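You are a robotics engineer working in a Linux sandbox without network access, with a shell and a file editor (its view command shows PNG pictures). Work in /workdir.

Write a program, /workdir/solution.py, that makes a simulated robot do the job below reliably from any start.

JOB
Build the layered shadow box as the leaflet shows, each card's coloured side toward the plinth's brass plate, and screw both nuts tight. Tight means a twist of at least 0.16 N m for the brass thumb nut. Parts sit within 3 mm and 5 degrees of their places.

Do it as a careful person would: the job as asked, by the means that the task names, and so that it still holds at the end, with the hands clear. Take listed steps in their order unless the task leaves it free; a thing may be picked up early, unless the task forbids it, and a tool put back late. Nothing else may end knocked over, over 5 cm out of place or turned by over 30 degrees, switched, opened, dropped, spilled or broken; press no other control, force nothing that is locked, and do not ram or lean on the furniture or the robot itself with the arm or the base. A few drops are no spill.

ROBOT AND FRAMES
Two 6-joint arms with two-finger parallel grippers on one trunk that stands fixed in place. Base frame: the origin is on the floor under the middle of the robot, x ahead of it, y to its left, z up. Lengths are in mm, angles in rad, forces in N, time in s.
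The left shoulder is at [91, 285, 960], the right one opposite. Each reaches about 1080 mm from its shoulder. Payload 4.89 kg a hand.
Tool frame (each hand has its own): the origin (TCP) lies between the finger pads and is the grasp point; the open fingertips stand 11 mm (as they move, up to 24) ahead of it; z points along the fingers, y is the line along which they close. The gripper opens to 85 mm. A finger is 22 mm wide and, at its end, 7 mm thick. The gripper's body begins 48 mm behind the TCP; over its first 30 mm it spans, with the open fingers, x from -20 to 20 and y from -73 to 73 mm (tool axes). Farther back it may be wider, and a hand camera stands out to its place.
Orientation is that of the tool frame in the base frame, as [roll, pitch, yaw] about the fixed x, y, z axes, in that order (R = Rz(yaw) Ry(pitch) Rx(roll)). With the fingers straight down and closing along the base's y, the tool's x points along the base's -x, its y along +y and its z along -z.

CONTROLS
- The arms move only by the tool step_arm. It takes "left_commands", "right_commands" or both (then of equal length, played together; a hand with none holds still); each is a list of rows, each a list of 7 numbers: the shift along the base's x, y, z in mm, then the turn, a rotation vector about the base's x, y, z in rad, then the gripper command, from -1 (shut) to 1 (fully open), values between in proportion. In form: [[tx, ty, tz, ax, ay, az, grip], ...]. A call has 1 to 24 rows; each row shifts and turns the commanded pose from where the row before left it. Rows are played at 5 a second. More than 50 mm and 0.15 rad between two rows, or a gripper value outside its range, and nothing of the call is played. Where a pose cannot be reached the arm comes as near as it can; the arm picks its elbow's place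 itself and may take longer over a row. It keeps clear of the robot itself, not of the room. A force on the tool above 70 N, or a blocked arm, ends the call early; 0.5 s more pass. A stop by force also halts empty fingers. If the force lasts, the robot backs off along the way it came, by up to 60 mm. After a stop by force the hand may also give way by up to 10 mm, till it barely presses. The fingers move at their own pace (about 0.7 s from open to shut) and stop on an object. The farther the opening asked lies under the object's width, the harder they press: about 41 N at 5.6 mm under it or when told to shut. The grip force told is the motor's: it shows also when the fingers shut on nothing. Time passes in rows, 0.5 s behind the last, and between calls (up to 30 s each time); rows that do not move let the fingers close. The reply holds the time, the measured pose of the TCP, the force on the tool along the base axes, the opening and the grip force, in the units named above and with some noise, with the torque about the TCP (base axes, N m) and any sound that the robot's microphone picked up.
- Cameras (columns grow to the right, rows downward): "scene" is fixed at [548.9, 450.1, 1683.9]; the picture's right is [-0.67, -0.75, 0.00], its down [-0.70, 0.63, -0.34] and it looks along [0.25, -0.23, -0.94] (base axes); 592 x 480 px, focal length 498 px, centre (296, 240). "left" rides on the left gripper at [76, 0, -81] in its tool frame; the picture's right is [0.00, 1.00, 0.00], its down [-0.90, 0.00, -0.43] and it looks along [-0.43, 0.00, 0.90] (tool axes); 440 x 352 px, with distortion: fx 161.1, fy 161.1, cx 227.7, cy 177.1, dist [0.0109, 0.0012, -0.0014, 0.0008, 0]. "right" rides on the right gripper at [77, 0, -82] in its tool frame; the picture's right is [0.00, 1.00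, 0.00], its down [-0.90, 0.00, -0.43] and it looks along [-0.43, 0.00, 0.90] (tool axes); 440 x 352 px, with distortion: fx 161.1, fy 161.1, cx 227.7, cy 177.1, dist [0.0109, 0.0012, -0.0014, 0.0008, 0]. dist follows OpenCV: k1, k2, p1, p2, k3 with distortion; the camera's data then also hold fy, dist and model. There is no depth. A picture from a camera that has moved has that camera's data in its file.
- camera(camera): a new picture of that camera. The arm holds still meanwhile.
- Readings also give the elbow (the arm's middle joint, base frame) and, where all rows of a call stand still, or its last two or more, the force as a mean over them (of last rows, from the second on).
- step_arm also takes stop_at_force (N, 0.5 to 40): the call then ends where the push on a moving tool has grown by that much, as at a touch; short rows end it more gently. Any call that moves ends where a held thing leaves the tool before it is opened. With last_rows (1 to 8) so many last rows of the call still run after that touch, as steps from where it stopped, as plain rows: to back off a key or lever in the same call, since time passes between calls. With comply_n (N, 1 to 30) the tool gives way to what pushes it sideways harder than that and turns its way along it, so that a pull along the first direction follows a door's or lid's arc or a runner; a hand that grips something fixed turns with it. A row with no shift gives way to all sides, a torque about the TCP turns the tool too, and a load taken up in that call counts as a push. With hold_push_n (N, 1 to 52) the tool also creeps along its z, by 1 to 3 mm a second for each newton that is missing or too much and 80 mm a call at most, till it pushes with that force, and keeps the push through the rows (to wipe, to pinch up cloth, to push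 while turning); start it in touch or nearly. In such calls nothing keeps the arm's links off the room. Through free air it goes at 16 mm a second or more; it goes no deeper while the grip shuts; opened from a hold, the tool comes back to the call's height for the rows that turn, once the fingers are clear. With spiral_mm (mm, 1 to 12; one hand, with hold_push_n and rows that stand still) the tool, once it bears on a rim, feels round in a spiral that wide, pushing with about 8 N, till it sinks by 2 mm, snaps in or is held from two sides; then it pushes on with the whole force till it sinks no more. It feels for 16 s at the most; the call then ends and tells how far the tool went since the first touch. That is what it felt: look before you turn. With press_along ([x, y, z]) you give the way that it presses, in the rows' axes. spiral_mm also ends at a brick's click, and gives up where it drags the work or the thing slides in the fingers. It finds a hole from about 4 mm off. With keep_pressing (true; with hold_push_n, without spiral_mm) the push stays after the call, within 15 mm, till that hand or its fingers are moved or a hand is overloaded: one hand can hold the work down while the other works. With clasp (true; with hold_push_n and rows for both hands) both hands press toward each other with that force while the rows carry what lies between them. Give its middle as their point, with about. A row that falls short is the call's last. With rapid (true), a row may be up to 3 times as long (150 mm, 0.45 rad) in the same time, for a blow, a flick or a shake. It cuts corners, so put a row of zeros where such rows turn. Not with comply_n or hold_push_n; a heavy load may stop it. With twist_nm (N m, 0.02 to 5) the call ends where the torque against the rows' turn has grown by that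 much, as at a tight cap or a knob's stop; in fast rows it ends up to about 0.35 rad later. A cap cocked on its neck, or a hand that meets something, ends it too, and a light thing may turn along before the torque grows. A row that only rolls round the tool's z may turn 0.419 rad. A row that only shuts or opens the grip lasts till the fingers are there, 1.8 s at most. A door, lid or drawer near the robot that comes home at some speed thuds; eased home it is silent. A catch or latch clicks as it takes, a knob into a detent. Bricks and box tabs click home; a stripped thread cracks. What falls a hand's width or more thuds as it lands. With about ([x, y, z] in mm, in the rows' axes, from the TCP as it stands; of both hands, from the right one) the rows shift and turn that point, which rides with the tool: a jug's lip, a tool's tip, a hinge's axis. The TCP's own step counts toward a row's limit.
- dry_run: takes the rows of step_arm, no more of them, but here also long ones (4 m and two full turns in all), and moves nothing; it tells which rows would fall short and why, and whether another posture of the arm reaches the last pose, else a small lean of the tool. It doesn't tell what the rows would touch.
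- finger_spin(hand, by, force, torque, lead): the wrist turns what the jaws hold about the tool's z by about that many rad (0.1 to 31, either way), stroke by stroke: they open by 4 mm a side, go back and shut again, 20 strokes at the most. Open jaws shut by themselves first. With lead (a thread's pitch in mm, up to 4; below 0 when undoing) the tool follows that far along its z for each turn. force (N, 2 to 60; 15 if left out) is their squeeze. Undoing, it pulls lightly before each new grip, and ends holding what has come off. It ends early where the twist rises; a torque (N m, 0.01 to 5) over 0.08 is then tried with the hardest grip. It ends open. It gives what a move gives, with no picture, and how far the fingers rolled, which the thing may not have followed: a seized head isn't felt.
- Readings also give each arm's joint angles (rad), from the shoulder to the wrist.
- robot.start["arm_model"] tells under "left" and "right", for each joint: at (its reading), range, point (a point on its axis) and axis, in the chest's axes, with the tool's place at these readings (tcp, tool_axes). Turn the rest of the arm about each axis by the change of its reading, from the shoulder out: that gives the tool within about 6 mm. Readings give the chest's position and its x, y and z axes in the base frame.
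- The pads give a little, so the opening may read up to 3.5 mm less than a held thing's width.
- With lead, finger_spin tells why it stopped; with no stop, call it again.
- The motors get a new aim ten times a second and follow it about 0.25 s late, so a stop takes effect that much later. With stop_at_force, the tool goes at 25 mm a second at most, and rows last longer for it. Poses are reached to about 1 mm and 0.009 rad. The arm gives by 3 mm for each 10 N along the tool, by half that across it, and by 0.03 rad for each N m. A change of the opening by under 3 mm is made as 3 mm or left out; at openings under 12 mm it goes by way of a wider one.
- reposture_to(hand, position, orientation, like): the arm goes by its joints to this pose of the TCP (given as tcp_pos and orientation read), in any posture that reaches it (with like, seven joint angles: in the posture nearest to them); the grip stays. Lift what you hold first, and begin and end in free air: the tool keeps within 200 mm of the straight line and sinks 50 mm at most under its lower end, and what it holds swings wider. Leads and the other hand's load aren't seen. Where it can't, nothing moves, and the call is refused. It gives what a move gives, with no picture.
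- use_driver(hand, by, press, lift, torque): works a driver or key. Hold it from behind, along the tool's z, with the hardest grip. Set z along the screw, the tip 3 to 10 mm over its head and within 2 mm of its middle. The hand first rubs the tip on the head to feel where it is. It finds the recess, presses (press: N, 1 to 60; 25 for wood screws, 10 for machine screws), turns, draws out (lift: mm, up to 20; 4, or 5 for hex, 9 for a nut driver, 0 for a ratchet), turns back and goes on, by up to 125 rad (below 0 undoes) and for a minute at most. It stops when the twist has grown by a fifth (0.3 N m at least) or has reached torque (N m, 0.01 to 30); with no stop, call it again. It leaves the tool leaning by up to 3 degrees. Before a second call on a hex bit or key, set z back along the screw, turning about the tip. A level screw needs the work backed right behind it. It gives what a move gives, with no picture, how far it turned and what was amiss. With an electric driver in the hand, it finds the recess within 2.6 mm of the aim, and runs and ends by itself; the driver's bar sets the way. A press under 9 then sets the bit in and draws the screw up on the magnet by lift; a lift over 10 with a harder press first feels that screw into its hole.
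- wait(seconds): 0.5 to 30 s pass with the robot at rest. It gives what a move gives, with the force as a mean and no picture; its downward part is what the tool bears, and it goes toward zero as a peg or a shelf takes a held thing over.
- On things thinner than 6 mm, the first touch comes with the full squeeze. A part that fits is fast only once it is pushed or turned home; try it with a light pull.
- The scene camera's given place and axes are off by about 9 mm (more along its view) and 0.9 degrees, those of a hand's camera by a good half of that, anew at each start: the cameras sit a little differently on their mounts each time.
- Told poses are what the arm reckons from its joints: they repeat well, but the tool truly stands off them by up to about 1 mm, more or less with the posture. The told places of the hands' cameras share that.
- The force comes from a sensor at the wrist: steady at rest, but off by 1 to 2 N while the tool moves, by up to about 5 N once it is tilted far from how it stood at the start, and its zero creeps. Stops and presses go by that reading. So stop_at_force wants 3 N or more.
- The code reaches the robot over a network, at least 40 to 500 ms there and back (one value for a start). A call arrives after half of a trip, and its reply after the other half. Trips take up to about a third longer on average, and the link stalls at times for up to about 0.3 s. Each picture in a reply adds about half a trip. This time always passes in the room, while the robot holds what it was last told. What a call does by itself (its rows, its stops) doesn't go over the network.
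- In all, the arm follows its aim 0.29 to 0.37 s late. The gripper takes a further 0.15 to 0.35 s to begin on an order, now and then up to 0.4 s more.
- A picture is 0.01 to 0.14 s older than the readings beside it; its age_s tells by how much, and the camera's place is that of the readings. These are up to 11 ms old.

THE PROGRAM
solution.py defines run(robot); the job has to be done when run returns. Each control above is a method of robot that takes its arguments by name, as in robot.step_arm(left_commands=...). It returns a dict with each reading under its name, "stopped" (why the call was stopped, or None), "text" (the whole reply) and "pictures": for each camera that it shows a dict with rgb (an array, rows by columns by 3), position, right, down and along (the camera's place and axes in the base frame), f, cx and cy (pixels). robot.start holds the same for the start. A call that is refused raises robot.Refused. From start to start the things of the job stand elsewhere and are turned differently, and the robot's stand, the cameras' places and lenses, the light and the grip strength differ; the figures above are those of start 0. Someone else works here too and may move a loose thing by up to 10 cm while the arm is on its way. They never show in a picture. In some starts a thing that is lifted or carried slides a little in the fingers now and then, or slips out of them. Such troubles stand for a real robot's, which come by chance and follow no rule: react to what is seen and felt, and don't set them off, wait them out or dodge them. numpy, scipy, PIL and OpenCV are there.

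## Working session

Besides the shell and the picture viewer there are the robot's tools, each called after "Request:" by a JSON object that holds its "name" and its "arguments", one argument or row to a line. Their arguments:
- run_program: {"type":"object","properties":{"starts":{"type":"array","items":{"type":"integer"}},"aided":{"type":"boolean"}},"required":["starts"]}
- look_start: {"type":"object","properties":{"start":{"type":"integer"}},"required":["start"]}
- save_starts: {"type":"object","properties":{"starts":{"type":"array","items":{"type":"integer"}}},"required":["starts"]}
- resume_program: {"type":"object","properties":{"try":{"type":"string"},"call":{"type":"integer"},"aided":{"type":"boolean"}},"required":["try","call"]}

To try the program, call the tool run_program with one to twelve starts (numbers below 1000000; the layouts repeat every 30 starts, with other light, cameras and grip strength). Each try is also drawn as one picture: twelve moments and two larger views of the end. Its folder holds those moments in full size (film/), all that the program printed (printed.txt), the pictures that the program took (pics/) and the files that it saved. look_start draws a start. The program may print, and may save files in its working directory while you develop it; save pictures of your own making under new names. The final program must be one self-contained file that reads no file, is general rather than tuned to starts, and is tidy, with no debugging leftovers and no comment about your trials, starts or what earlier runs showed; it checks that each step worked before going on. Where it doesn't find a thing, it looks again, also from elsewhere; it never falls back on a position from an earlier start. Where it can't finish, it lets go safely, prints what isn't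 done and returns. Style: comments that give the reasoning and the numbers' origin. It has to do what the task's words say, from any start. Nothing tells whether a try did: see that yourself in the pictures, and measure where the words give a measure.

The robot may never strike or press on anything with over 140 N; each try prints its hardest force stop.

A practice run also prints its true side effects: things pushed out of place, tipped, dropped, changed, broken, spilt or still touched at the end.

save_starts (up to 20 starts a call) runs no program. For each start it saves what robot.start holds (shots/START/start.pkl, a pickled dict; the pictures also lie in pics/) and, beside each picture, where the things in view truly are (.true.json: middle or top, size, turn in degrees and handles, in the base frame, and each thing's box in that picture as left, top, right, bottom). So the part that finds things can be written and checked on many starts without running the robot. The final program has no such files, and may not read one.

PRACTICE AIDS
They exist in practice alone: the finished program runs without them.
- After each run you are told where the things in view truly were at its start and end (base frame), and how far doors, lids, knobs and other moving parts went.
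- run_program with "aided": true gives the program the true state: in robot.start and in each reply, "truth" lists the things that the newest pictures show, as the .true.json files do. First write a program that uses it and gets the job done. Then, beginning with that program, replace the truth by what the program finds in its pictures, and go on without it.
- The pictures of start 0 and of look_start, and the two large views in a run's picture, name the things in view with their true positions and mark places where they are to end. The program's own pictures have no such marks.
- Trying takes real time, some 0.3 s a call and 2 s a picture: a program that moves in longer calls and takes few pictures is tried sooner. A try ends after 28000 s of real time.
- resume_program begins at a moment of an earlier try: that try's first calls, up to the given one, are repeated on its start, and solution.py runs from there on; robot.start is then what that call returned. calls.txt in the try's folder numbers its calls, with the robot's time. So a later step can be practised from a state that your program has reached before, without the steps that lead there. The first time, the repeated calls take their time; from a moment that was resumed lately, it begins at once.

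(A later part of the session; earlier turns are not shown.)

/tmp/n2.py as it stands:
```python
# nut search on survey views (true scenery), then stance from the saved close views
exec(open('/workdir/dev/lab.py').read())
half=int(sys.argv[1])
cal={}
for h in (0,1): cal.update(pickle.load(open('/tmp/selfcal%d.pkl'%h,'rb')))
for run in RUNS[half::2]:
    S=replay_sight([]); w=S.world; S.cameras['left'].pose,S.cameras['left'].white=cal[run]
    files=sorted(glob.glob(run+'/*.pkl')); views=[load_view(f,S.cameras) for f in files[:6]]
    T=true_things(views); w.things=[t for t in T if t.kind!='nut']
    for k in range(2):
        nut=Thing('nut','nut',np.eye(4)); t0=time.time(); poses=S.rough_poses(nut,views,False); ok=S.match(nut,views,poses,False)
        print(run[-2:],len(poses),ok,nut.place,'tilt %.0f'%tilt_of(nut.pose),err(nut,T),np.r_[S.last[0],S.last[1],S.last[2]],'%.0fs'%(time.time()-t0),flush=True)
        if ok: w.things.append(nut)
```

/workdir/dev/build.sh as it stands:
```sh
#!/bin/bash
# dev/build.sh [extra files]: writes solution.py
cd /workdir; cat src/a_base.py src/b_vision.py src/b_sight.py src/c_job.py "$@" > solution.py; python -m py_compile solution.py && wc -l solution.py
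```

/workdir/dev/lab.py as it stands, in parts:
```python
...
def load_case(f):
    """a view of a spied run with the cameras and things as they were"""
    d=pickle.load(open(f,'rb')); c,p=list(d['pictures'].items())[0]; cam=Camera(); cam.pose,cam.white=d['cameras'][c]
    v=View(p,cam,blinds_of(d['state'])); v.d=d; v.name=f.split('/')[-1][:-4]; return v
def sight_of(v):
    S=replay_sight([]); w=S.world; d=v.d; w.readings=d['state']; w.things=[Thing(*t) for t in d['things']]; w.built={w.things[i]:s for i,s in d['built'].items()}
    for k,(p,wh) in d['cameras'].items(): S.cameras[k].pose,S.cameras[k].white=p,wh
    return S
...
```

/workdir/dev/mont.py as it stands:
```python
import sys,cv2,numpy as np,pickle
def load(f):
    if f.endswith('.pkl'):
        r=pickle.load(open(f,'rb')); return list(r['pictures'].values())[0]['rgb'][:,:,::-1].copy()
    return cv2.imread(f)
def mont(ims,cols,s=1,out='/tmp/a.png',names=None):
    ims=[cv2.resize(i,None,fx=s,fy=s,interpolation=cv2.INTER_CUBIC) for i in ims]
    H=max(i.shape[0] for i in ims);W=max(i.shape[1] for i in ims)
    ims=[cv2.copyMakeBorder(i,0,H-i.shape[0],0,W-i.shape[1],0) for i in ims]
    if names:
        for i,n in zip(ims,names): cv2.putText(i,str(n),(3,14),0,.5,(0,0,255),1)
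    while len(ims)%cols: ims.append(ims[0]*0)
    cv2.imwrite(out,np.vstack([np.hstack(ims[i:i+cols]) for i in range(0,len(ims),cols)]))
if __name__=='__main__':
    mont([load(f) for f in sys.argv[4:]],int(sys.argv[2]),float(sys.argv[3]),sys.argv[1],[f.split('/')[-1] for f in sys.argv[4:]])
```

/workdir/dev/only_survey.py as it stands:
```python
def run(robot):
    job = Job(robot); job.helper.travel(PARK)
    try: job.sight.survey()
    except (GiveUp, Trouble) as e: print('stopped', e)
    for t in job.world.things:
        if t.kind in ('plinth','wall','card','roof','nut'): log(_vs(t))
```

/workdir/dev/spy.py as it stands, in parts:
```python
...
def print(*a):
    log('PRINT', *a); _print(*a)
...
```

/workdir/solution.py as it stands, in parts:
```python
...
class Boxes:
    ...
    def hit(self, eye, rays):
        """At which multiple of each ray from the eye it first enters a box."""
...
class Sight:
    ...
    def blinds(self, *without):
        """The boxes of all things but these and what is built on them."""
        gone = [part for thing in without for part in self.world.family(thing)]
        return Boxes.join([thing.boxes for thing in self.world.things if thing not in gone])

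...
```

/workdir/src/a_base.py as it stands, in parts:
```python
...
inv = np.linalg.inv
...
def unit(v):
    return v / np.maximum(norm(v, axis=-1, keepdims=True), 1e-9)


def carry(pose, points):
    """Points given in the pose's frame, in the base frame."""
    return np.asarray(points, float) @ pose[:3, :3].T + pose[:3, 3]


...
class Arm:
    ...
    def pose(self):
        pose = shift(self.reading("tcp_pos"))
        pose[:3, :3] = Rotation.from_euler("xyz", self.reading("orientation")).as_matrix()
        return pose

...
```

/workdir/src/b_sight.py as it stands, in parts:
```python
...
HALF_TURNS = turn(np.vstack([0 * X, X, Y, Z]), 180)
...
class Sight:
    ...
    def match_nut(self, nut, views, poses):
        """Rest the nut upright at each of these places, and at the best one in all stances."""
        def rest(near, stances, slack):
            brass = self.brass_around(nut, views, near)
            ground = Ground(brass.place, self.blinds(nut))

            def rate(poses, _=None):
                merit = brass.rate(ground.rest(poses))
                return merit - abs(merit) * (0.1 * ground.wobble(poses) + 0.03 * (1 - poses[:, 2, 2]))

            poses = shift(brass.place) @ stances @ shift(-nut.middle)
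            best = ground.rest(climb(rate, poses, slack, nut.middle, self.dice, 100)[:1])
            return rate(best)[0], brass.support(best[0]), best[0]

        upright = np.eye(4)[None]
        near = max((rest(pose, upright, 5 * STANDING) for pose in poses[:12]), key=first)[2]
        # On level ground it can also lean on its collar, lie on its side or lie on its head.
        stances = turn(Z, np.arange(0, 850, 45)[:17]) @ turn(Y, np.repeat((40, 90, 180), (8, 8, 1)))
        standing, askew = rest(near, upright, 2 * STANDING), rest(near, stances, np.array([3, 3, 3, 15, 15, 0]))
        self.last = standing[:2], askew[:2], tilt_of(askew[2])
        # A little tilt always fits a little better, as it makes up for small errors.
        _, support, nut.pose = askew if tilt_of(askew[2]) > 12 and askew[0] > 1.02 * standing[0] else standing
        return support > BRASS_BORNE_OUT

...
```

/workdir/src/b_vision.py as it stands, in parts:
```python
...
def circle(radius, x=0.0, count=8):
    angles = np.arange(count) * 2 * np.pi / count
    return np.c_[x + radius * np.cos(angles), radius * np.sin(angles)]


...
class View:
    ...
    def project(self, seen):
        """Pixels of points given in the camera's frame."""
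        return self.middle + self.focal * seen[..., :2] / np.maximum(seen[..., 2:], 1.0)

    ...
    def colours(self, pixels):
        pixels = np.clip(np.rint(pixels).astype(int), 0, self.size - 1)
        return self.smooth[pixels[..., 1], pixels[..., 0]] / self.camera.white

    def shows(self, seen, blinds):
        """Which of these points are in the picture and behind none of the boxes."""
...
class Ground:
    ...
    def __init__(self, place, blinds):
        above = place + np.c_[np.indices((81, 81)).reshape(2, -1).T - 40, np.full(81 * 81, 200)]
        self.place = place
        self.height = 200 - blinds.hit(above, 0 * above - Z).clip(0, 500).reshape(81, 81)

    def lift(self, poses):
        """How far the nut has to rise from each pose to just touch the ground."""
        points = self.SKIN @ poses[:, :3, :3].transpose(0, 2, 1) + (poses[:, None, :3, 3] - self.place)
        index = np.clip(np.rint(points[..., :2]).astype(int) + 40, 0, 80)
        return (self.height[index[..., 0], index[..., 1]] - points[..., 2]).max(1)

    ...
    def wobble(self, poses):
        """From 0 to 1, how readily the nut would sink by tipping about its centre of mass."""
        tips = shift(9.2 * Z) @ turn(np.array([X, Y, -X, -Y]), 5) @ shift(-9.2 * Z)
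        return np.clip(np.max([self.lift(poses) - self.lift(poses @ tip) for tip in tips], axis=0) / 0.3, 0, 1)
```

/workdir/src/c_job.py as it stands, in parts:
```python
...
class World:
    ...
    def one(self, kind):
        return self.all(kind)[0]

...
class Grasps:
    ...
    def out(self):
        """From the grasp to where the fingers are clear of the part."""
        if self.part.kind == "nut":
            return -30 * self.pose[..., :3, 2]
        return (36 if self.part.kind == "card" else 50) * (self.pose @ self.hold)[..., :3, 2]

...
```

```bash
cd /workdir; python - <<'E'
p='src/b_vision.py'; s=open(p).read()
s=s.replace('''        self.height = 200 - blinds.hit(above, 0 * above - Z).clip(0, 500).reshape(81, 81)
''','''        height = 200 - blinds.hit(above, 0 * above - Z).clip(0, 500).reshape(81, 81)
        self.height = cv2.erode(height, np.ones((3, 3)))        # edges are known to a millimetre only
''')
s=s.replace('''        return np.clip(np.max([self.lift(poses) - self.lift(poses @ tip) for tip in tips], axis=0) / 0.3, 0, 1)
''','''        sink = self.lift(poses) - np.min([self.lift(poses @ tip) for tip in tips], axis=0)
        return np.clip(sink / 0.3 - 0.3, 0, 1)
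''')
open(p,'w').write(s)
E
dev/par.sh /tmp/n2.py | cut -c1-150 | grep -v "tilt 0 "; dev/build.sh dev/spy.py dev/only_survey.py; grep -n "^def run" solution.py; cat dev/mock.py | head -60
```

```text
t0 2 True [830.43 420.38 758.86] tilt 72 [ -1.07  -0.05   2.96   2.46 -54.41   0.  ] [78.94  0.84 82.46  0.91 71.93] 1s
31 1 True [826.06 514.3  757.46] tilt 117 [  0.56  -4.65   0.92 -25.99   0.   -14.29] [138.63   0.76 153.9    0.78 116.98] 1s
38 5 True [605.48 393.85 743.82] tilt 40 [-0.18 -1.44 -0.32 -2.98  3.36 -2.78] [237.27   0.86 257.4    0.89  39.8 ] 2s
38 4 True [747.43 535.07 752.81] tilt 40 [ 0.64 -1.34  1.49 -9.1  35.6   0.  ] [ 94.45   0.87 102.34   0.91  39.89] 1s
48 2 True [631.63 517.96 757.01] tilt 114 [ -0.79  -2.01   1.   -22.98  -0.    36.81] [309.71   0.8  326.59   0.79 113.65] 1s
57 1 True [659.65 556.03 746.66] tilt 53 [ 1.57  0.35  0.04 -1.16 -2.45 -1.43] [134.33   0.77 220.35   0.9   53.48] 1s
t3 2 True [600.83 320.37 742.38] tilt 24 [ -1.03   0.02   0.32 -13.55   8.53  -6.9 ] [269.6    0.88 277.77   0.89  23.6 ] 1s
49 1 True [607.65 548.41 745.69] tilt 49 [ 0.13  0.7  -0.36 -4.88  0.66 -5.61] [201.     0.77 277.47   0.88  48.77] 1s
54 6 True [602.83 447.53 741.75] tilt 17 [-0.15 -1.16 -0.01 -1.65  5.01 -0.67] [314.88   0.87 325.7    0.89  17.07] 2s
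2111 solution.py
2030:def run(robot):
2106:def run(robot):
"""kinematic mock robot, for testing the planning offline"""
import sys,pickle,json,glob,time,numpy as np
from scipy.spatial.transform import Rotation as Rot
def truth_of(s):
    T={}
    for f in glob.glob(f'/workdir/shots/{s}/pics/*.true.json'):
        for t in json.load(open(f))['things']: T[(t['name'],tuple(t['centre']))]=t
    return list(T.values())
class Mock:
    class Refused(Exception): pass
    def __init__(s,n,g):
        s.start=pickle.load(open(f'/workdir/shots/{n}/start.pkl','rb')); s.start['truth']=truth_of(n); s.st={k:v for k,v in s.start.items() if k!='pictures'}; s.g=g; s.calls=0; s.width=None
    def step_arm(s,left_commands=None,right_commands=None,**k):
        s.calls+=1; st=dict(s.st)
        for h,rows in(('left',left_commands),('right',right_commands)):
            if not rows: continue
            assert len(rows)<=24
            p=np.array(st[h+'_tcp_pos'],float); R=Rot.from_euler('xyz',st[h+'_orientation'])
            for r in rows:
                assert np.linalg.norm(r[:3])<=50 and np.linalg.norm(r[3:6])<=.15 and -1<=r[6]<=1
                p+=r[:3]; R=Rot.from_rotvec(r[3:6])*R
            st[h+'_tcp_pos']=list(p); st[h+'_orientation']=list(R.as_euler('xyz')); w=42.5*(rows[-1][6]+1)
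            if h=='left':
                if w>0: s.held=None
                elif st['left_opening']>0 and s.width: s.held=s.width; s.width=None
                w=max(w,getattr(s,'held',None) or 0)
            st[h+'_opening']=w; st['t']=round(st['t']+len(rows)*.2+.9,1)
        s.st=st; return st
    def finger_spin(s,**k):
        st=dict(s.st); st['stopped']='the twist at the wrist rose to the torque asked for'; st['fingers rolled']=36; s.st['left_opening']=st['left_opening']=35; s.st['t']+=140; return st
if __name__=='__main__':
    g={}; exec(open('/workdir/src/a_base.py').read()+open('/workdir/dev/stub_sight.py').read()+open('/workdir/src/c_job.py').read(),g)
    S=g['Sight']; J=g['Job']; V=len(sys.argv)<3
    S.shot=lambda s,*a:{'truth':s.w.robot.start['truth']}
    def confirm(s,p): s.w.robot.width=g['GRIP_WIDTH'][p.kind]; return True
    S.confirm=confirm; S.check_load=lambda s:None; S.height_over_seat=lambda s,p:0
    S.find_again=lambda s,p,*a:print('   at',p.name,p.place,round(g['tilt_of'](p.pose)),len(s.w.built),end='')
    S.watch=lambda s:s.w.right.travel(s.watch_pose())
    _grip=J.grip
    def grip(s,gr):
        _grip(s,gr); a=s.arm
        if V: print(f"  t={s.world.readings['t']} {a.load.name} tcp {a.pose[:3,3]} z {a.pose[:3,2]*10} x {a.pose[:3,0]} spare {a.spare(a.pose[None])}")
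    J.grip=grip; g['print']=lambda *a:None if '##' in a[0] else print(' |',a[0].replace('The shadow box is built and both nuts are tight.','OK'),end='')
    for n in sys.argv[1:]:
        t=time.time(); m=Mock(int(n),g); print('== start',n,end=''); g['run'](m); print(' | sim',m.st['t'],'calls',m.calls,'cpu',round(time.time()-t,1))
```

Request:
{"name": "run_program", "arguments": {
  "starts": [91,93,108,98,111,97,99,96],
  "aided": true
}}

```text
start 91: the program crashed; ended at 24 s after 13 calls; force stops 0; side effects: none; picture: runs/014_start91/film.png
truly, at the start (base frame, mm): weighted plinth middle [855.0, 255.0, 820.0], turned -90.0 degrees; grooved side wall middle [719.0, 73.0, 799.0], turned 180.0 degrees; grooved side wall middle [659.0, 73.0, 799.0], turned 0.0 degrees; yellow sky card middle [790.0, 437.0, 799.0], turned -90.0 degrees; pink mountain card middle [795.0, 73.0, 799.0], turned -90.0 degrees; purple hill card middle [930.0, 437.0, 799.0], turned -90.0 degrees; blue sail card middle [930.0, 73.0, 799.0], turned -90.0 degrees; green tree card middle [860.0, 437.0, 799.0], turned -90.0 degrees; black grass card middle [720.0, 437.0, 799.0], turned -90.0 degrees; clear pane middle [862.0, 73.0, 799.0], turned -90.0 degrees; crested roof middle [694.0, 255.0, 768.0], turned -90.0 degrees; brass thumb nut middle [828.0, 525.0, 752.0], turned 175.0 degrees; brass thumb nut middle [825.0, 381.0, 756.0], turned 149.0 degrees; cream project board middle [790.0, 255.0, 754.0], turned -90.0 degrees
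truly, at the end (base frame, mm): weighted plinth middle [855.0, 255.0, 820.0], turned -90.0 degrees; grooved side wall middle [719.0, 73.0, 799.0], turned 180.0 degrees; grooved side wall middle [659.0, 73.0, 799.0], turned 0.0 degrees; yellow sky card middle [790.0, 437.0, 799.0], turned -90.0 degrees; pink mountain card middle [795.0, 73.0, 799.0], turned -90.0 degrees; purple hill card middle [930.0, 437.0, 799.0], turned -90.0 degrees; blue sail card middle [930.0, 73.0, 799.0], turned -90.0 degrees; green tree card middle [860.0, 437.0, 799.0], turned -90.0 degrees; black grass card middle [720.0, 437.0, 799.0], turned -90.0 degrees; clear pane middle [862.0, 73.0, 799.0], turned -90.0 degrees; crested roof middle [694.0, 255.0, 768.0], turned -90.0 degrees; brass thumb nut middle [828.0, 525.0, 752.0], turned 175.0 degrees; brass thumb nut middle [825.0, 381.0, 756.0], turned 149.0 degrees; cream project board middle [790.0, 255.0, 754.0], turned -90.0 degrees; shadow box leaflet middle [1079.0, 255.0, 873.0], turned -90.0 degrees
Traceback (most recent call last):
  File "solution.py", line 2108, in run
    try: job.sight.survey()
         ~~~~~~~~~~~~~~~~^^
  File "solution.py", line 1295, in survey
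    self.hunt(nut, views, False)
    ~~~~~~~~~^^^^^^^^^^^^^^^^^^^
  File "solution.py", line 1160, in hunt
    if (self.match(thing, views, poses, upright)
        ~~~~~~~~~~^^^^^^^^^^^^^^^^^^^^^^^^^^^^^^
  File "solution.py", line 2092, in wrapped
    log(f"t={w.readings['t']:.0f} #{_count[0]-1} {name} {o} {_vs(th) if th else ''} sup {getattr(self,'last',0):.2f} ({time.time()-t0:.0f}s)")
                                                                                        ^^^^^^^^^^^^^^^^^^^^^^^^^^^^
TypeError: unsupported format string passed to tuple.__format__

start 93: the program crashed; ended at 25 s after 13 calls; force stops 0; side effects: none; picture: runs/014_start93/film.png
truly, at the start (base frame, mm): weighted plinth middle [855.0, 255.0, 820.0], turned -90.0 degrees; grooved side wall middle [719.0, 73.0, 799.0], turned 180.0 degrees; grooved side wall middle [659.0, 73.0, 799.0], turned 0.0 degrees; yellow sky card middle [790.0, 437.0, 799.0], turned -90.0 degrees; pink mountain card middle [795.0, 73.0, 799.0], turned -90.0 degrees; purple hill card middle [930.0, 437.0, 799.0], turned -90.0 degrees; blue sail card middle [930.0, 73.0, 799.0], turned -90.0 degrees; green tree card middle [860.0, 437.0, 799.0], turned -90.0 degrees; black grass card middle [720.0, 437.0, 799.0], turned -90.0 degrees; clear pane middle [862.0, 73.0, 799.0], turned -90.0 degrees; crested roof middle [694.0, 255.0, 768.0], turned -90.0 degrees; brass thumb nut middle [601.0, 322.0, 749.0], turned 92.0 degrees; brass thumb nut middle [655.0, 559.0, 747.0], turned -111.0 degrees
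truly, at the end (base frame, mm): weighted plinth middle [855.0, 255.0, 820.0], turned -90.0 degrees; grooved side wall middle [719.0, 73.0, 799.0], turned 180.0 degrees; grooved side wall middle [659.0, 73.0, 799.0], turned 0.0 degrees; yellow sky card middle [790.0, 437.0, 799.0], turned -90.0 degrees; pink mountain card middle [795.0, 73.0, 799.0], turned -90.0 degrees; purple hill card middle [930.0, 437.0, 799.0], turned -90.0 degrees; blue sail card middle [930.0, 73.0, 799.0], turned -90.0 degrees; green tree card middle [860.0, 437.0, 799.0], turned -90.0 degrees; black grass card middle [720.0, 437.0, 799.0], turned -90.0 degrees; clear pane middle [862.0, 73.0, 799.0], turned -90.0 degrees; crested roof middle [694.0, 255.0, 768.0], turned -90.0 degrees; brass thumb nut middle [601.0, 322.0, 749.0], turned 92.0 degrees; cream project board middle [790.0, 255.0, 754.0], turned -90.0 degrees
Traceback (most recent call last):
  File "solution.py", line 2108, in run
    try: job.sight.survey()
         ~~~~~~~~~~~~~~~~^^
  File "solution.py", line 1295, in survey
    self.hunt(nut, views, False)
    ~~~~~~~~~^^^^^^^^^^^^^^^^^^^
  File "solution.py", line 1160, in hunt
    if (self.match(thing, views, poses, upright)
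        ~~~~~~~~~~^^^^^^^^^^^^^^^^^^^^^^^^^^^^^^
  File "solution.py", line 2092, in wrapped
    log(f"t={w.readings['t']:.0f} #{_count[0]-1} {name} {o} {_vs(th) if th else ''} sup {getattr(self,'last',0):.2f} ({time.time()-t0:.0f}s)")
                                                                                        ^^^^^^^^^^^^^^^^^^^^^^^^^^^^
TypeError: unsupported format string passed to tuple.__format__

start 108: the program ran to its end; ended at 70 s after 23 calls; force stops 0; side effects: none; picture: runs/014_start108/film.png
truly, at the start (base frame, mm): weighted plinth middle [870.0, 242.0, 820.0], turned -176.0 degrees; grooved side wall middle [719.0, 73.0, 799.0], turned 180.0 degrees; grooved side wall middle [659.0, 73.0, 799.0], turned 0.0 degrees; yellow sky card middle [790.0, 437.0, 799.0], turned -90.0 degrees; pink mountain card middle [795.0, 73.0, 799.0], turned -90.0 degrees; purple hill card middle [930.0, 437.0, 799.0], turned -90.0 degrees; blue sail card middle [930.0, 73.0, 799.0], turned -90.0 degrees; green tree card middle [860.0, 437.0, 799.0], turned -90.0 degrees; black grass card middle [720.0, 437.0, 799.0], turned -90.0 degrees; clear pane middle [862.0, 73.0, 799.0], turned -90.0 degrees; crested roof middle [694.0, 255.0, 768.0], turned -90.0 degrees; brass thumb nut middle [626.0, 524.0, 752.0], turned 1.0 degrees; brass thumb nut middle [678.0, 480.0, 756.0], turned -142.0 degrees
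truly, at the end (base frame, mm): weighted plinth middle [870.0, 242.0, 820.0], turned -176.0 degrees; grooved side wall middle [719.0, 73.0, 799.0], turned 180.0 degrees; grooved side wall middle [659.0, 73.0, 799.0], turned 0.0 degrees; yellow sky card middle [790.0, 437.0, 799.0], turned -90.0 degrees; pink mountain card middle [795.0, 73.0, 799.0], turned -90.0 degrees; purple hill card middle [930.0, 437.0, 799.0], turned -90.0 degrees; blue sail card middle [930.0, 73.0, 799.0], turned -90.0 degrees; green tree card middle [860.0, 437.0, 799.0], turned -90.0 degrees; black grass card middle [720.0, 437.0, 799.0], turned -90.0 degrees; clear pane middle [862.0, 73.0, 799.0], turned -90.0 degrees; crested roof middle [694.0, 255.0, 768.0], turned -90.0 degrees; brass thumb nut middle [626.0, 524.0, 752.0], turned 1.0 degrees; cream project board middle [790.0, 255.0, 754.0], turned -90.0 degrees; shadow box leaflet middle [1079.0, 255.0, 873.0], turned -90.0 degrees
stopped the plinth's brass plate is not in sight

start 98: the program crashed; ended at 84 s after 21 calls; force stops 0; side effects: none; picture: runs/014_start98/film.png
truly, at the start (base frame, mm): weighted plinth middle [855.0, 305.0, 820.0], turned -90.0 degrees; grooved side wall middle [719.0, 123.0, 799.0], turned 180.0 degrees; grooved side wall middle [659.0, 123.0, 799.0], turned 0.0 degrees; yellow sky card middle [790.0, 487.0, 799.0], turned -90.0 degrees; pink mountain card middle [795.0, 123.0, 799.0], turned -90.0 degrees; purple hill card middle [930.0, 487.0, 799.0], turned -90.0 degrees; blue sail card middle [930.0, 123.0, 799.0], turned -90.0 degrees; green tree card middle [860.0, 487.0, 799.0], turned -90.0 degrees; black grass card middle [720.0, 487.0, 799.0],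 turned -90.0 degrees; clear pane middle [862.0, 123.0, 799.0], turned -90.0 degrees; crested roof middle [694.0, 305.0, 768.0], turned -90.0 degrees; brass thumb nut middle [753.0, 538.0, 756.0], turned 154.0 degrees; brass thumb nut middle [601.0, 396.0, 750.0], turned 165.0 degrees
truly, at the end (base frame, mm): weighted plinth middle [855.0, 305.0, 820.0], turned -90.0 degrees; grooved side wall middle [719.0, 123.0, 799.0], turned 180.0 degrees; grooved side wall middle [659.0, 123.0, 799.0], turned 0.0 degrees; yellow sky card middle [790.0, 487.0, 799.0], turned -90.0 degrees; pink mountain card middle [795.0, 123.0, 799.0], turned -90.0 degrees; purple hill card middle [930.0, 487.0, 799.0], turned -90.0 degrees; blue sail card middle [930.0, 123.0, 799.0], turned -90.0 degrees; green tree card middle [860.0, 487.0, 799.0], turned -90.0 degrees; black grass card middle [720.0, 487.0, 799.0], turned -90.0 degrees; clear pane middle [862.0, 123.0, 799.0], turned -90.0 degrees; crested roof middle [694.0, 305.0, 768.0], turned -90.0 degrees; brass thumb nut middle [753.0, 538.0, 756.0], turned 154.0 degrees; brass thumb nut middle [601.0, 396.0, 750.0], turned 165.0 degrees; cream project board middle [790.0, 305.0, 754.0], turned -90.0 degrees
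Traceback (most recent call last):
  File "solution.py", line 2108, in run
    try: job.sight.survey()
         ~~~~~~~~~~~~~~~~^^
  File "solution.py", line 1295, in survey
    self.hunt(nut, views, False)
    ~~~~~~~~~^^^^^^^^^^^^^^^^^^^
  File "solution.py", line 1160, in hunt
    if (self.match(thing, views, poses, upright)
        ~~~~~~~~~~^^^^^^^^^^^^^^^^^^^^^^^^^^^^^^
  File "solution.py", line 2092, in wrapped
    log(f"t={w.readings['t']:.0f} #{_count[0]-1} {name} {o} {_vs(th) if th else ''} sup {getattr(self,'last',0):.2f} ({time.time()-t0:.0f}s)")
                                                                                        ^^^^^^^^^^^^^^^^^^^^^^^^^^^^
TypeError: unsupported format string passed to tuple.__format__

start 111: the program crashed; ended at 24 s after 13 calls; force stops 0; side effects: none; picture: runs/014_start111/film.png
truly, at the start (base frame, mm): weighted plinth middle [855.0, 255.0, 820.0], turned -90.0 degrees; grooved side wall middle [719.0, 73.0, 799.0], turned 180.0 degrees; grooved side wall middle [659.0, 73.0, 799.0], turned 0.0 degrees; yellow sky card middle [790.0, 437.0, 799.0], turned -90.0 degrees; pink mountain card middle [795.0, 73.0, 799.0], turned -90.0 degrees; purple hill card middle [930.0, 437.0, 799.0], turned -90.0 degrees; blue sail card middle [930.0, 73.0, 799.0], turned -90.0 degrees; green tree card middle [860.0, 437.0, 799.0], turned -90.0 degrees; black grass card middle [720.0, 437.0, 799.0], turned -90.0 degrees; clear pane middle [862.0, 73.0, 799.0], turned -90.0 degrees; crested roof middle [694.0, 255.0, 768.0], turned -90.0 degrees; brass thumb nut middle [957.0, 411.0, 756.0], turned 178.0 degrees; brass thumb nut middle [690.0, 378.0, 756.0], turned -4.0 degrees
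truly, at the end (base frame, mm): weighted plinth middle [855.0, 255.0, 820.0], turned -90.0 degrees; grooved side wall middle [719.0, 73.0, 799.0], turned 180.0 degrees; grooved side wall middle [659.0, 73.0, 799.0], turned 0.0 degrees; yellow sky card middle [790.0, 437.0, 799.0], turned -90.0 degrees; pink mountain card middle [795.0, 73.0, 799.0], turned -90.0 degrees; purple hill card middle [930.0, 437.0, 799.0], turned -90.0 degrees; blue sail card middle [930.0, 73.0, 799.0], turned -90.0 degrees; green tree card middle [860.0, 437.0, 799.0], turned -90.0 degrees; black grass card middle [720.0, 437.0, 799.0], turned -90.0 degrees; clear pane middle [862.0, 73.0, 799.0], turned -90.0 degrees; crested roof middle [694.0, 255.0, 768.0], turned -90.0 degrees; brass thumb nut middle [957.0, 411.0, 756.0], turned 178.0 degrees; brass thumb nut middle [690.0, 378.0, 756.0], turned -4.0 degrees; cream project board middle [790.0, 255.0, 754.0], turned -90.0 degrees; shadow box leaflet middle [1079.0, 255.0, 873.0], turned -90.0 degrees
Traceback (most recent call last):
  File "solution.py", line 2108, in run
    try: job.sight.survey()
         ~~~~~~~~~~~~~~~~^^
  File "solution.py", line 1295, in survey
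    self.hunt(nut, views, False)
    ~~~~~~~~~^^^^^^^^^^^^^^^^^^^
  File "solution.py", line 1160, in hunt
    if (self.match(thing, views, poses, upright)
        ~~~~~~~~~~^^^^^^^^^^^^^^^^^^^^^^^^^^^^^^
  File "solution.py", line 2092, in wrapped
    log(f"t={w.readings['t']:.0f} #{_count[0]-1} {name} {o} {_vs(th) if th else ''} sup {getattr(self,'last',0):.2f} ({time.time()-t0:.0f}s)")
                                                                                        ^^^^^^^^^^^^^^^^^^^^^^^^^^^^
TypeError: unsupported format string passed to tuple.__format__

start 97: the program crashed; ended at 26 s after 13 calls; force stops 0; side effects: none; picture: runs/014_start97/film.png
truly, at the start (base frame, mm): weighted plinth middle [855.0, 255.0, 820.0], turned -90.0 degrees; grooved side wall middle [719.0, 73.0, 799.0], turned 180.0 degrees; grooved side wall middle [659.0, 73.0, 799.0], turned 0.0 degrees; yellow sky card middle [790.0, 437.0, 799.0], turned -90.0 degrees; pink mountain card middle [795.0, 73.0, 799.0], turned -90.0 degrees; purple hill card middle [930.0, 437.0, 799.0], turned -90.0 degrees; blue sail card middle [930.0, 73.0, 799.0], turned -90.0 degrees; green tree card middle [860.0, 437.0, 799.0], turned -90.0 degrees; black grass card middle [720.0, 437.0, 799.0], turned -90.0 degrees; clear pane middle [862.0, 73.0, 799.0], turned -90.0 degrees; crested roof middle [694.0, 255.0, 768.0], turned -90.0 degrees; brass thumb nut middle [647.0, 523.0, 747.0], turned 152.0 degrees; brass thumb nut middle [894.0, 442.0, 756.0], turned 12.0 degrees
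truly, at the end (base frame, mm): weighted plinth middle [855.0, 255.0, 820.0], turned -90.0 degrees; grooved side wall middle [719.0, 73.0, 799.0], turned 180.0 degrees; grooved side wall middle [659.0, 73.0, 799.0], turned 0.0 degrees; yellow sky card middle [790.0, 437.0, 799.0], turned -90.0 degrees; pink mountain card middle [795.0, 73.0, 799.0], turned -90.0 degrees; purple hill card middle [930.0, 437.0, 799.0], turned -90.0 degrees; blue sail card middle [930.0, 73.0, 799.0], turned -90.0 degrees; green tree card middle [860.0, 437.0, 799.0], turned -90.0 degrees; black grass card middle [720.0, 437.0, 799.0], turned -90.0 degrees; clear pane middle [862.0, 73.0, 799.0], turned -90.0 degrees; crested roof middle [694.0, 255.0, 768.0], turned -90.0 degrees; brass thumb nut middle [647.0, 523.0, 747.0], turned 152.0 degrees; brass thumb nut middle [894.0, 442.0, 756.0], turned 12.0 degrees; cream project board middle [790.0, 255.0, 754.0], turned -90.0 degrees; shadow box leaflet middle [1079.0, 255.0, 873.0], turned -90.0 degrees
Traceback (most recent call last):
  File "solution.py", line 2108, in run
    try: job.sight.survey()
         ~~~~~~~~~~~~~~~~^^
  File "solution.py", line 1295, in survey
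    self.hunt(nut, views, False)
    ~~~~~~~~~^^^^^^^^^^^^^^^^^^^
  File "solution.py", line 1160, in hunt
    if (self.match(thing, views, poses, upright)
        ~~~~~~~~~~^^^^^^^^^^^^^^^^^^^^^^^^^^^^^^
  File "solution.py", line 2092, in wrapped
    log(f"t={w.readings['t']:.0f} #{_count[0]-1} {name} {o} {_vs(th) if th else ''} sup {getattr(self,'last',0):.2f} ({time.time()-t0:.0f}s)")
                                                                                        ^^^^^^^^^^^^^^^^^^^^^^^^^^^^
TypeError: unsupported format string passed to tuple.__format__

start 99: the program crashed; ended at 28 s after 13 calls; force stops 0; side effects: none; picture: runs/014_start99/film.png
truly, at the start (base frame, mm): weighted plinth middle [905.0, 305.0, 820.0], turned -90.0 degrees; grooved side wall middle [769.0, 123.0, 799.0], turned 180.0 degrees; grooved side wall middle [709.0, 123.0, 799.0], turned 0.0 degrees; yellow sky card middle [840.0, 487.0, 799.0], turned -90.0 degrees; pink mountain card middle [845.0, 123.0, 799.0], turned -90.0 degrees; purple hill card middle [980.0, 487.0, 799.0], turned -90.0 degrees; blue sail card middle [980.0, 123.0, 799.0], turned -90.0 degrees; green tree card middle [910.0, 487.0, 799.0], turned -90.0 degrees; black grass card middle [770.0, 487.0, 799.0], turned -90.0 degrees; clear pane middle [912.0, 123.0, 799.0], turned -90.0 degrees; crested roof middle [744.0, 305.0, 768.0], turned -90.0 degrees; brass thumb nut middle [948.0, 514.0, 756.0], turned 10.0 degrees; brass thumb nut middle [727.0, 516.0, 756.0], turned 81.0 degrees; cream project board middle [840.0, 305.0, 754.0], turned -90.0 degrees
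truly, at the end (base frame, mm): weighted plinth middle [905.0, 305.0, 820.0], turned -90.0 degrees; grooved side wall middle [769.0, 123.0, 799.0], turned 180.0 degrees; grooved side wall middle [709.0, 123.0, 799.0], turned 0.0 degrees; yellow sky card middle [840.0, 487.0, 799.0], turned -90.0 degrees; pink mountain card middle [845.0, 123.0, 799.0], turned -90.0 degrees; purple hill card middle [980.0, 487.0, 799.0], turned -90.0 degrees; blue sail card middle [980.0, 123.0, 799.0], turned -90.0 degrees; green tree card middle [910.0, 487.0, 799.0], turned -90.0 degrees; black grass card middle [770.0, 487.0, 799.0], turned -90.0 degrees; clear pane middle [912.0, 123.0, 799.0], turned -90.0 degrees; crested roof middle [744.0, 305.0, 768.0], turned -90.0 degrees; brass thumb nut middle [948.0, 514.0, 756.0], turned 10.0 degrees; cream project board middle [840.0, 305.0, 754.0], turned -90.0 degrees
Traceback (most recent call last):
  File "solution.py", line 2108, in run
    try: job.sight.survey()
         ~~~~~~~~~~~~~~~~^^
  File "solution.py", line 1295, in survey
    self.hunt(nut, views, False)
    ~~~~~~~~~^^^^^^^^^^^^^^^^^^^
  File "solution.py", line 1160, in hunt
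    if (self.match(thing, views, poses, upright)
        ~~~~~~~~~~^^^^^^^^^^^^^^^^^^^^^^^^^^^^^^
  File "solution.py", line 2092, in wrapped
    log(f"t={w.readings['t']:.0f} #{_count[0]-1} {name} {o} {_vs(th) if th else ''} sup {getattr(self,'last',0):.2f} ({time.time()-t0:.0f}s)")
                                                                                        ^^^^^^^^^^^^^^^^^^^^^^^^^^^^
TypeError: unsupported format string passed to tuple.__format__

start 96: the program crashed; ended at 26 s after 13 calls; force stops 0; side effects: none; picture: runs/014_start96/film.png
truly, at the start (base frame, mm): weighted plinth middle [855.0, 255.0, 820.0], turned -90.0 degrees; grooved side wall middle [719.0, 73.0, 799.0], turned 180.0 degrees; grooved side wall middle [659.0, 73.0, 799.0], turned 0.0 degrees; yellow sky card middle [790.0, 437.0, 799.0], turned -90.0 degrees; pink mountain card middle [795.0, 73.0, 799.0], turned -90.0 degrees; purple hill card middle [930.0, 437.0, 799.0], turned -90.0 degrees; blue sail card middle [930.0, 73.0, 799.0], turned -90.0 degrees; green tree card middle [860.0, 437.0, 799.0], turned -90.0 degrees; black grass card middle [720.0, 437.0, 799.0], turned -90.0 degrees; clear pane middle [862.0, 73.0, 799.0], turned -90.0 degrees; crested roof middle [694.0, 255.0, 768.0], turned -90.0 degrees; brass thumb nut middle [1017.0, 530.0, 747.0], turned 109.0 degrees; brass thumb nut middle [902.0, 475.0, 756.0], turned -3.0 degrees
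truly, at the end (base frame, mm): weighted plinth middle [855.0, 255.0, 820.0], turned -90.0 degrees; grooved side wall middle [719.0, 73.0, 799.0], turned 180.0 degrees; grooved side wall middle [659.0, 73.0, 799.0], turned 0.0 degrees; yellow sky card middle [790.0, 437.0, 799.0], turned -90.0 degrees; pink mountain card middle [795.0, 73.0, 799.0], turned -90.0 degrees; purple hill card middle [930.0, 437.0, 799.0], turned -90.0 degrees; blue sail card middle [930.0, 73.0, 799.0], turned -90.0 degrees; green tree card middle [860.0, 437.0, 799.0], turned -90.0 degrees; black grass card middle [720.0, 437.0, 799.0], turned -90.0 degrees; clear pane middle [862.0, 73.0, 799.0], turned -90.0 degrees; crested roof middle [694.0, 255.0, 768.0], turned -90.0 degrees; brass thumb nut middle [1017.0, 530.0, 747.0], turned 109.0 degrees; brass thumb nut middle [902.0, 475.0, 756.0], turned -3.0 degrees; cream project board middle [790.0, 255.0, 754.0], turned -90.0 degrees
Traceback (most recent call last):
  File "solution.py", line 2108, in run
    try: job.sight.survey()
         ~~~~~~~~~~~~~~~~^^
  File "solution.py", line 1295, in survey
    self.hunt(nut, views, False)
    ~~~~~~~~~^^^^^^^^^^^^^^^^^^^
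  File "solution.py", line 1160, in hunt
    if (self.match(thing, views, poses, upright)
        ~~~~~~~~~~^^^^^^^^^^^^^^^^^^^^^^^^^^^^^^
  File "solution.py", line 2092, in wrapped
    log(f"t={w.readings['t']:.0f} #{_count[0]-1} {name} {o} {_vs(th) if th else ''} sup {getattr(self,'last',0):.2f} ({time.time()-t0:.0f}s)")
                                                                                        ^^^^^^^^^^^^^^^^^^^^^^^^^^^^
TypeError: unsupported format string passed to tuple.__format__
```

```bash
cd /workdir; sed -i 's/self\.last = standing/self.dbg = standing/' src/b_sight.py; sed -i 's/S\.last\[/S.dbg[/g' /tmp/n2.py; cut -c1-170 runs/014_start108/log.txt | head; ls runs/014_start108/*.pkl; cat > /tmp/p1.py <<'E'
exec(open('/workdir/dev/lab.py').read())
fs=sorted(glob.glob('/workdir/runs/014_start108/*.pkl')); ims=[]
last=load_case(fs[-1]); S=sight_of(last); pl=S.world.one('plinth'); blinds=S.blinds(pl)
plate = np.array([(x, -63, z) for x in range(-28, 29, 4) for z in (8, 12)])
for f in fs:
    v=load_case(f); v.camera=last.camera; im=(v.smooth[...,::-1]*255).astype(np.uint8).copy(); out=[]
    for half in HALF_TURNS[::3]:
        seen = carry(inv(v.pose) @ pl.pose @ half, plate); sq=unit(carry(inv(pl.pose @ half), v.pose[:3, 3]) - plate[0])[1]
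        sh=v.shows(seen, blinds); c=v.colours(v.project(seen[sh])); out.append((round(sq,2),int(sh.sum()),round(float(np.median(c[:,2]/c[:,1])),2) if sh.any() else 0))
        if sq<0:
          for p in v.project(seen[sh]): cv2.circle(im,tuple(np.rint(p).astype(int).tolist()),0,(0,0,255),-1)
    print(v.name,v.pose[:3,3],out); ims.append(im)
cv2.imwrite('/tmp/p1.png',np.vstack([np.hstack(ims[6:9]),np.hstack((ims[9:]+ims[3:])[:3])]))
E
python /tmp/p1.py
```

```text
t=26 #5 calibrate   sup 0.64 (29s)
t=26 #5 match True plinth [869.3 242.6 819.5] yaw 4.1 tilt 0.0 | err [-0.7  0.6 -0.5] yaw -176.0 tilt 0 sup 0.69 (17s)
t=26 #5 match True roof [692.9 255.4 768. ] yaw 90.1 tilt 0.0 | err [-1.1  0.4  0. ] yaw -90.0 tilt 0 sup 0.67 (22s)
t=26 #5 match True roof [692.9 255.4 768. ] yaw -89.9 tilt 0.0 | err [-1.1  0.4  0. ] yaw -90.0 tilt 0 sup 0.67 (21s)
t=26 #5 match True plinth [869.3 242.6 819.5] yaw 4.1 tilt 0.0 | err [-0.7  0.6 -0.5] yaw -176.0 tilt 0 sup 0.69 (17s)
t=26 #5 match True wall [658.3  73.4 799.5] yaw 0.0 tilt 0.0 | err [-0.7  0.4  0.5] yaw 0.0 tilt 0 sup 0.66 (11s)
t=26 #5 match True wall [718.3  72.9 799.5] yaw -179.8 tilt 0.0 | err [-0.7 -0.1  0.5] yaw 180.0 tilt 0 sup 0.54 (6s)
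PRINT stopped the plinth's brass plate is not in sight
yellow card [789.1 437.1 799. ] yaw -89.8 tilt 0.0 | err [-0.9  0.1  0. ] yaw -90.0 tilt 0
pink card [795.1  73.1 799. ] yaw -89.8 tilt 0.0 | err [0.1 0.1 0. ] yaw -90.0 tilt 0
runs/014_start108/000_calibrate_left.pkl
runs/014_start108/001_calibrate_left.pkl
runs/014_start108/002_calibrate_left.pkl
runs/014_start108/003_calibrate_left.pkl
runs/014_start108/004_calibrate_left.pkl
runs/014_start108/005_calibrate_left.pkl
runs/014_start108/006_face_plinth_left.pkl
runs/014_start108/007_face_plinth_left.pkl
runs/014_start108/008_face_plinth_left.pkl
runs/014_start108/009_face_plinth_left.pkl
runs/014_start108/010_face_plinth_left.pkl
000_calibrate_left [ 571.49  297.59 1153.36] [(np.float64(0.28), 30, 0.93), (np.float64(-0.03), 30, 0.91)]
001_calibrate_left [ 574.1   361.71 1012.38] [(np.float64(0.49), 30, 0.89), (np.float64(-0.19), 30, 0.83)]
002_calibrate_left [ 772.49  314.09 1043.93] [(np.float64(0.43), 0, 0), (np.float64(-0.05), 24, 0.9)]
003_calibrate_left [595.2  249.24 973.5 ] [(np.float64(0.26), 30, 0.91), (np.float64(0.1), 30, 0.91)]
004_calibrate_left [ 772.17  204.65 1044.48] [(np.float64(0.11), 30, 0.97), (np.float64(0.29), 0, 0)]
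005_calibrate_left [ 574.36  128.21 1013.48] [(np.float64(-0.08), 30, 0.97), (np.float64(0.35), 30, 0.88)]
006_face_plinth_left [847.37 221.91 945.56] [(np.float64(0.23), 30, 0.97), (np.float64(0.39), 7, 0.89)]
007_face_plinth_left [862.85 357.3  945.9 ] [(np.float64(0.68), 30, 1.0), (np.float64(-0.26), 30, 0.76)]
008_face_plinth_left [822.79 176.8  945.97] [(np.float64(0.0), 30, 0.99), (np.float64(0.52), 10, 0.89)]
009_face_plinth_left [819.37 331.77 944.84] [(np.float64(0.64), 30, 0.97), (np.float64(-0.15), 30, 0.85)]
010_face_plinth_left [822.96 177.69 945.17] [(np.float64(0.01), 30, 0.99), (np.float64(0.52), 11, 0.89)]
```

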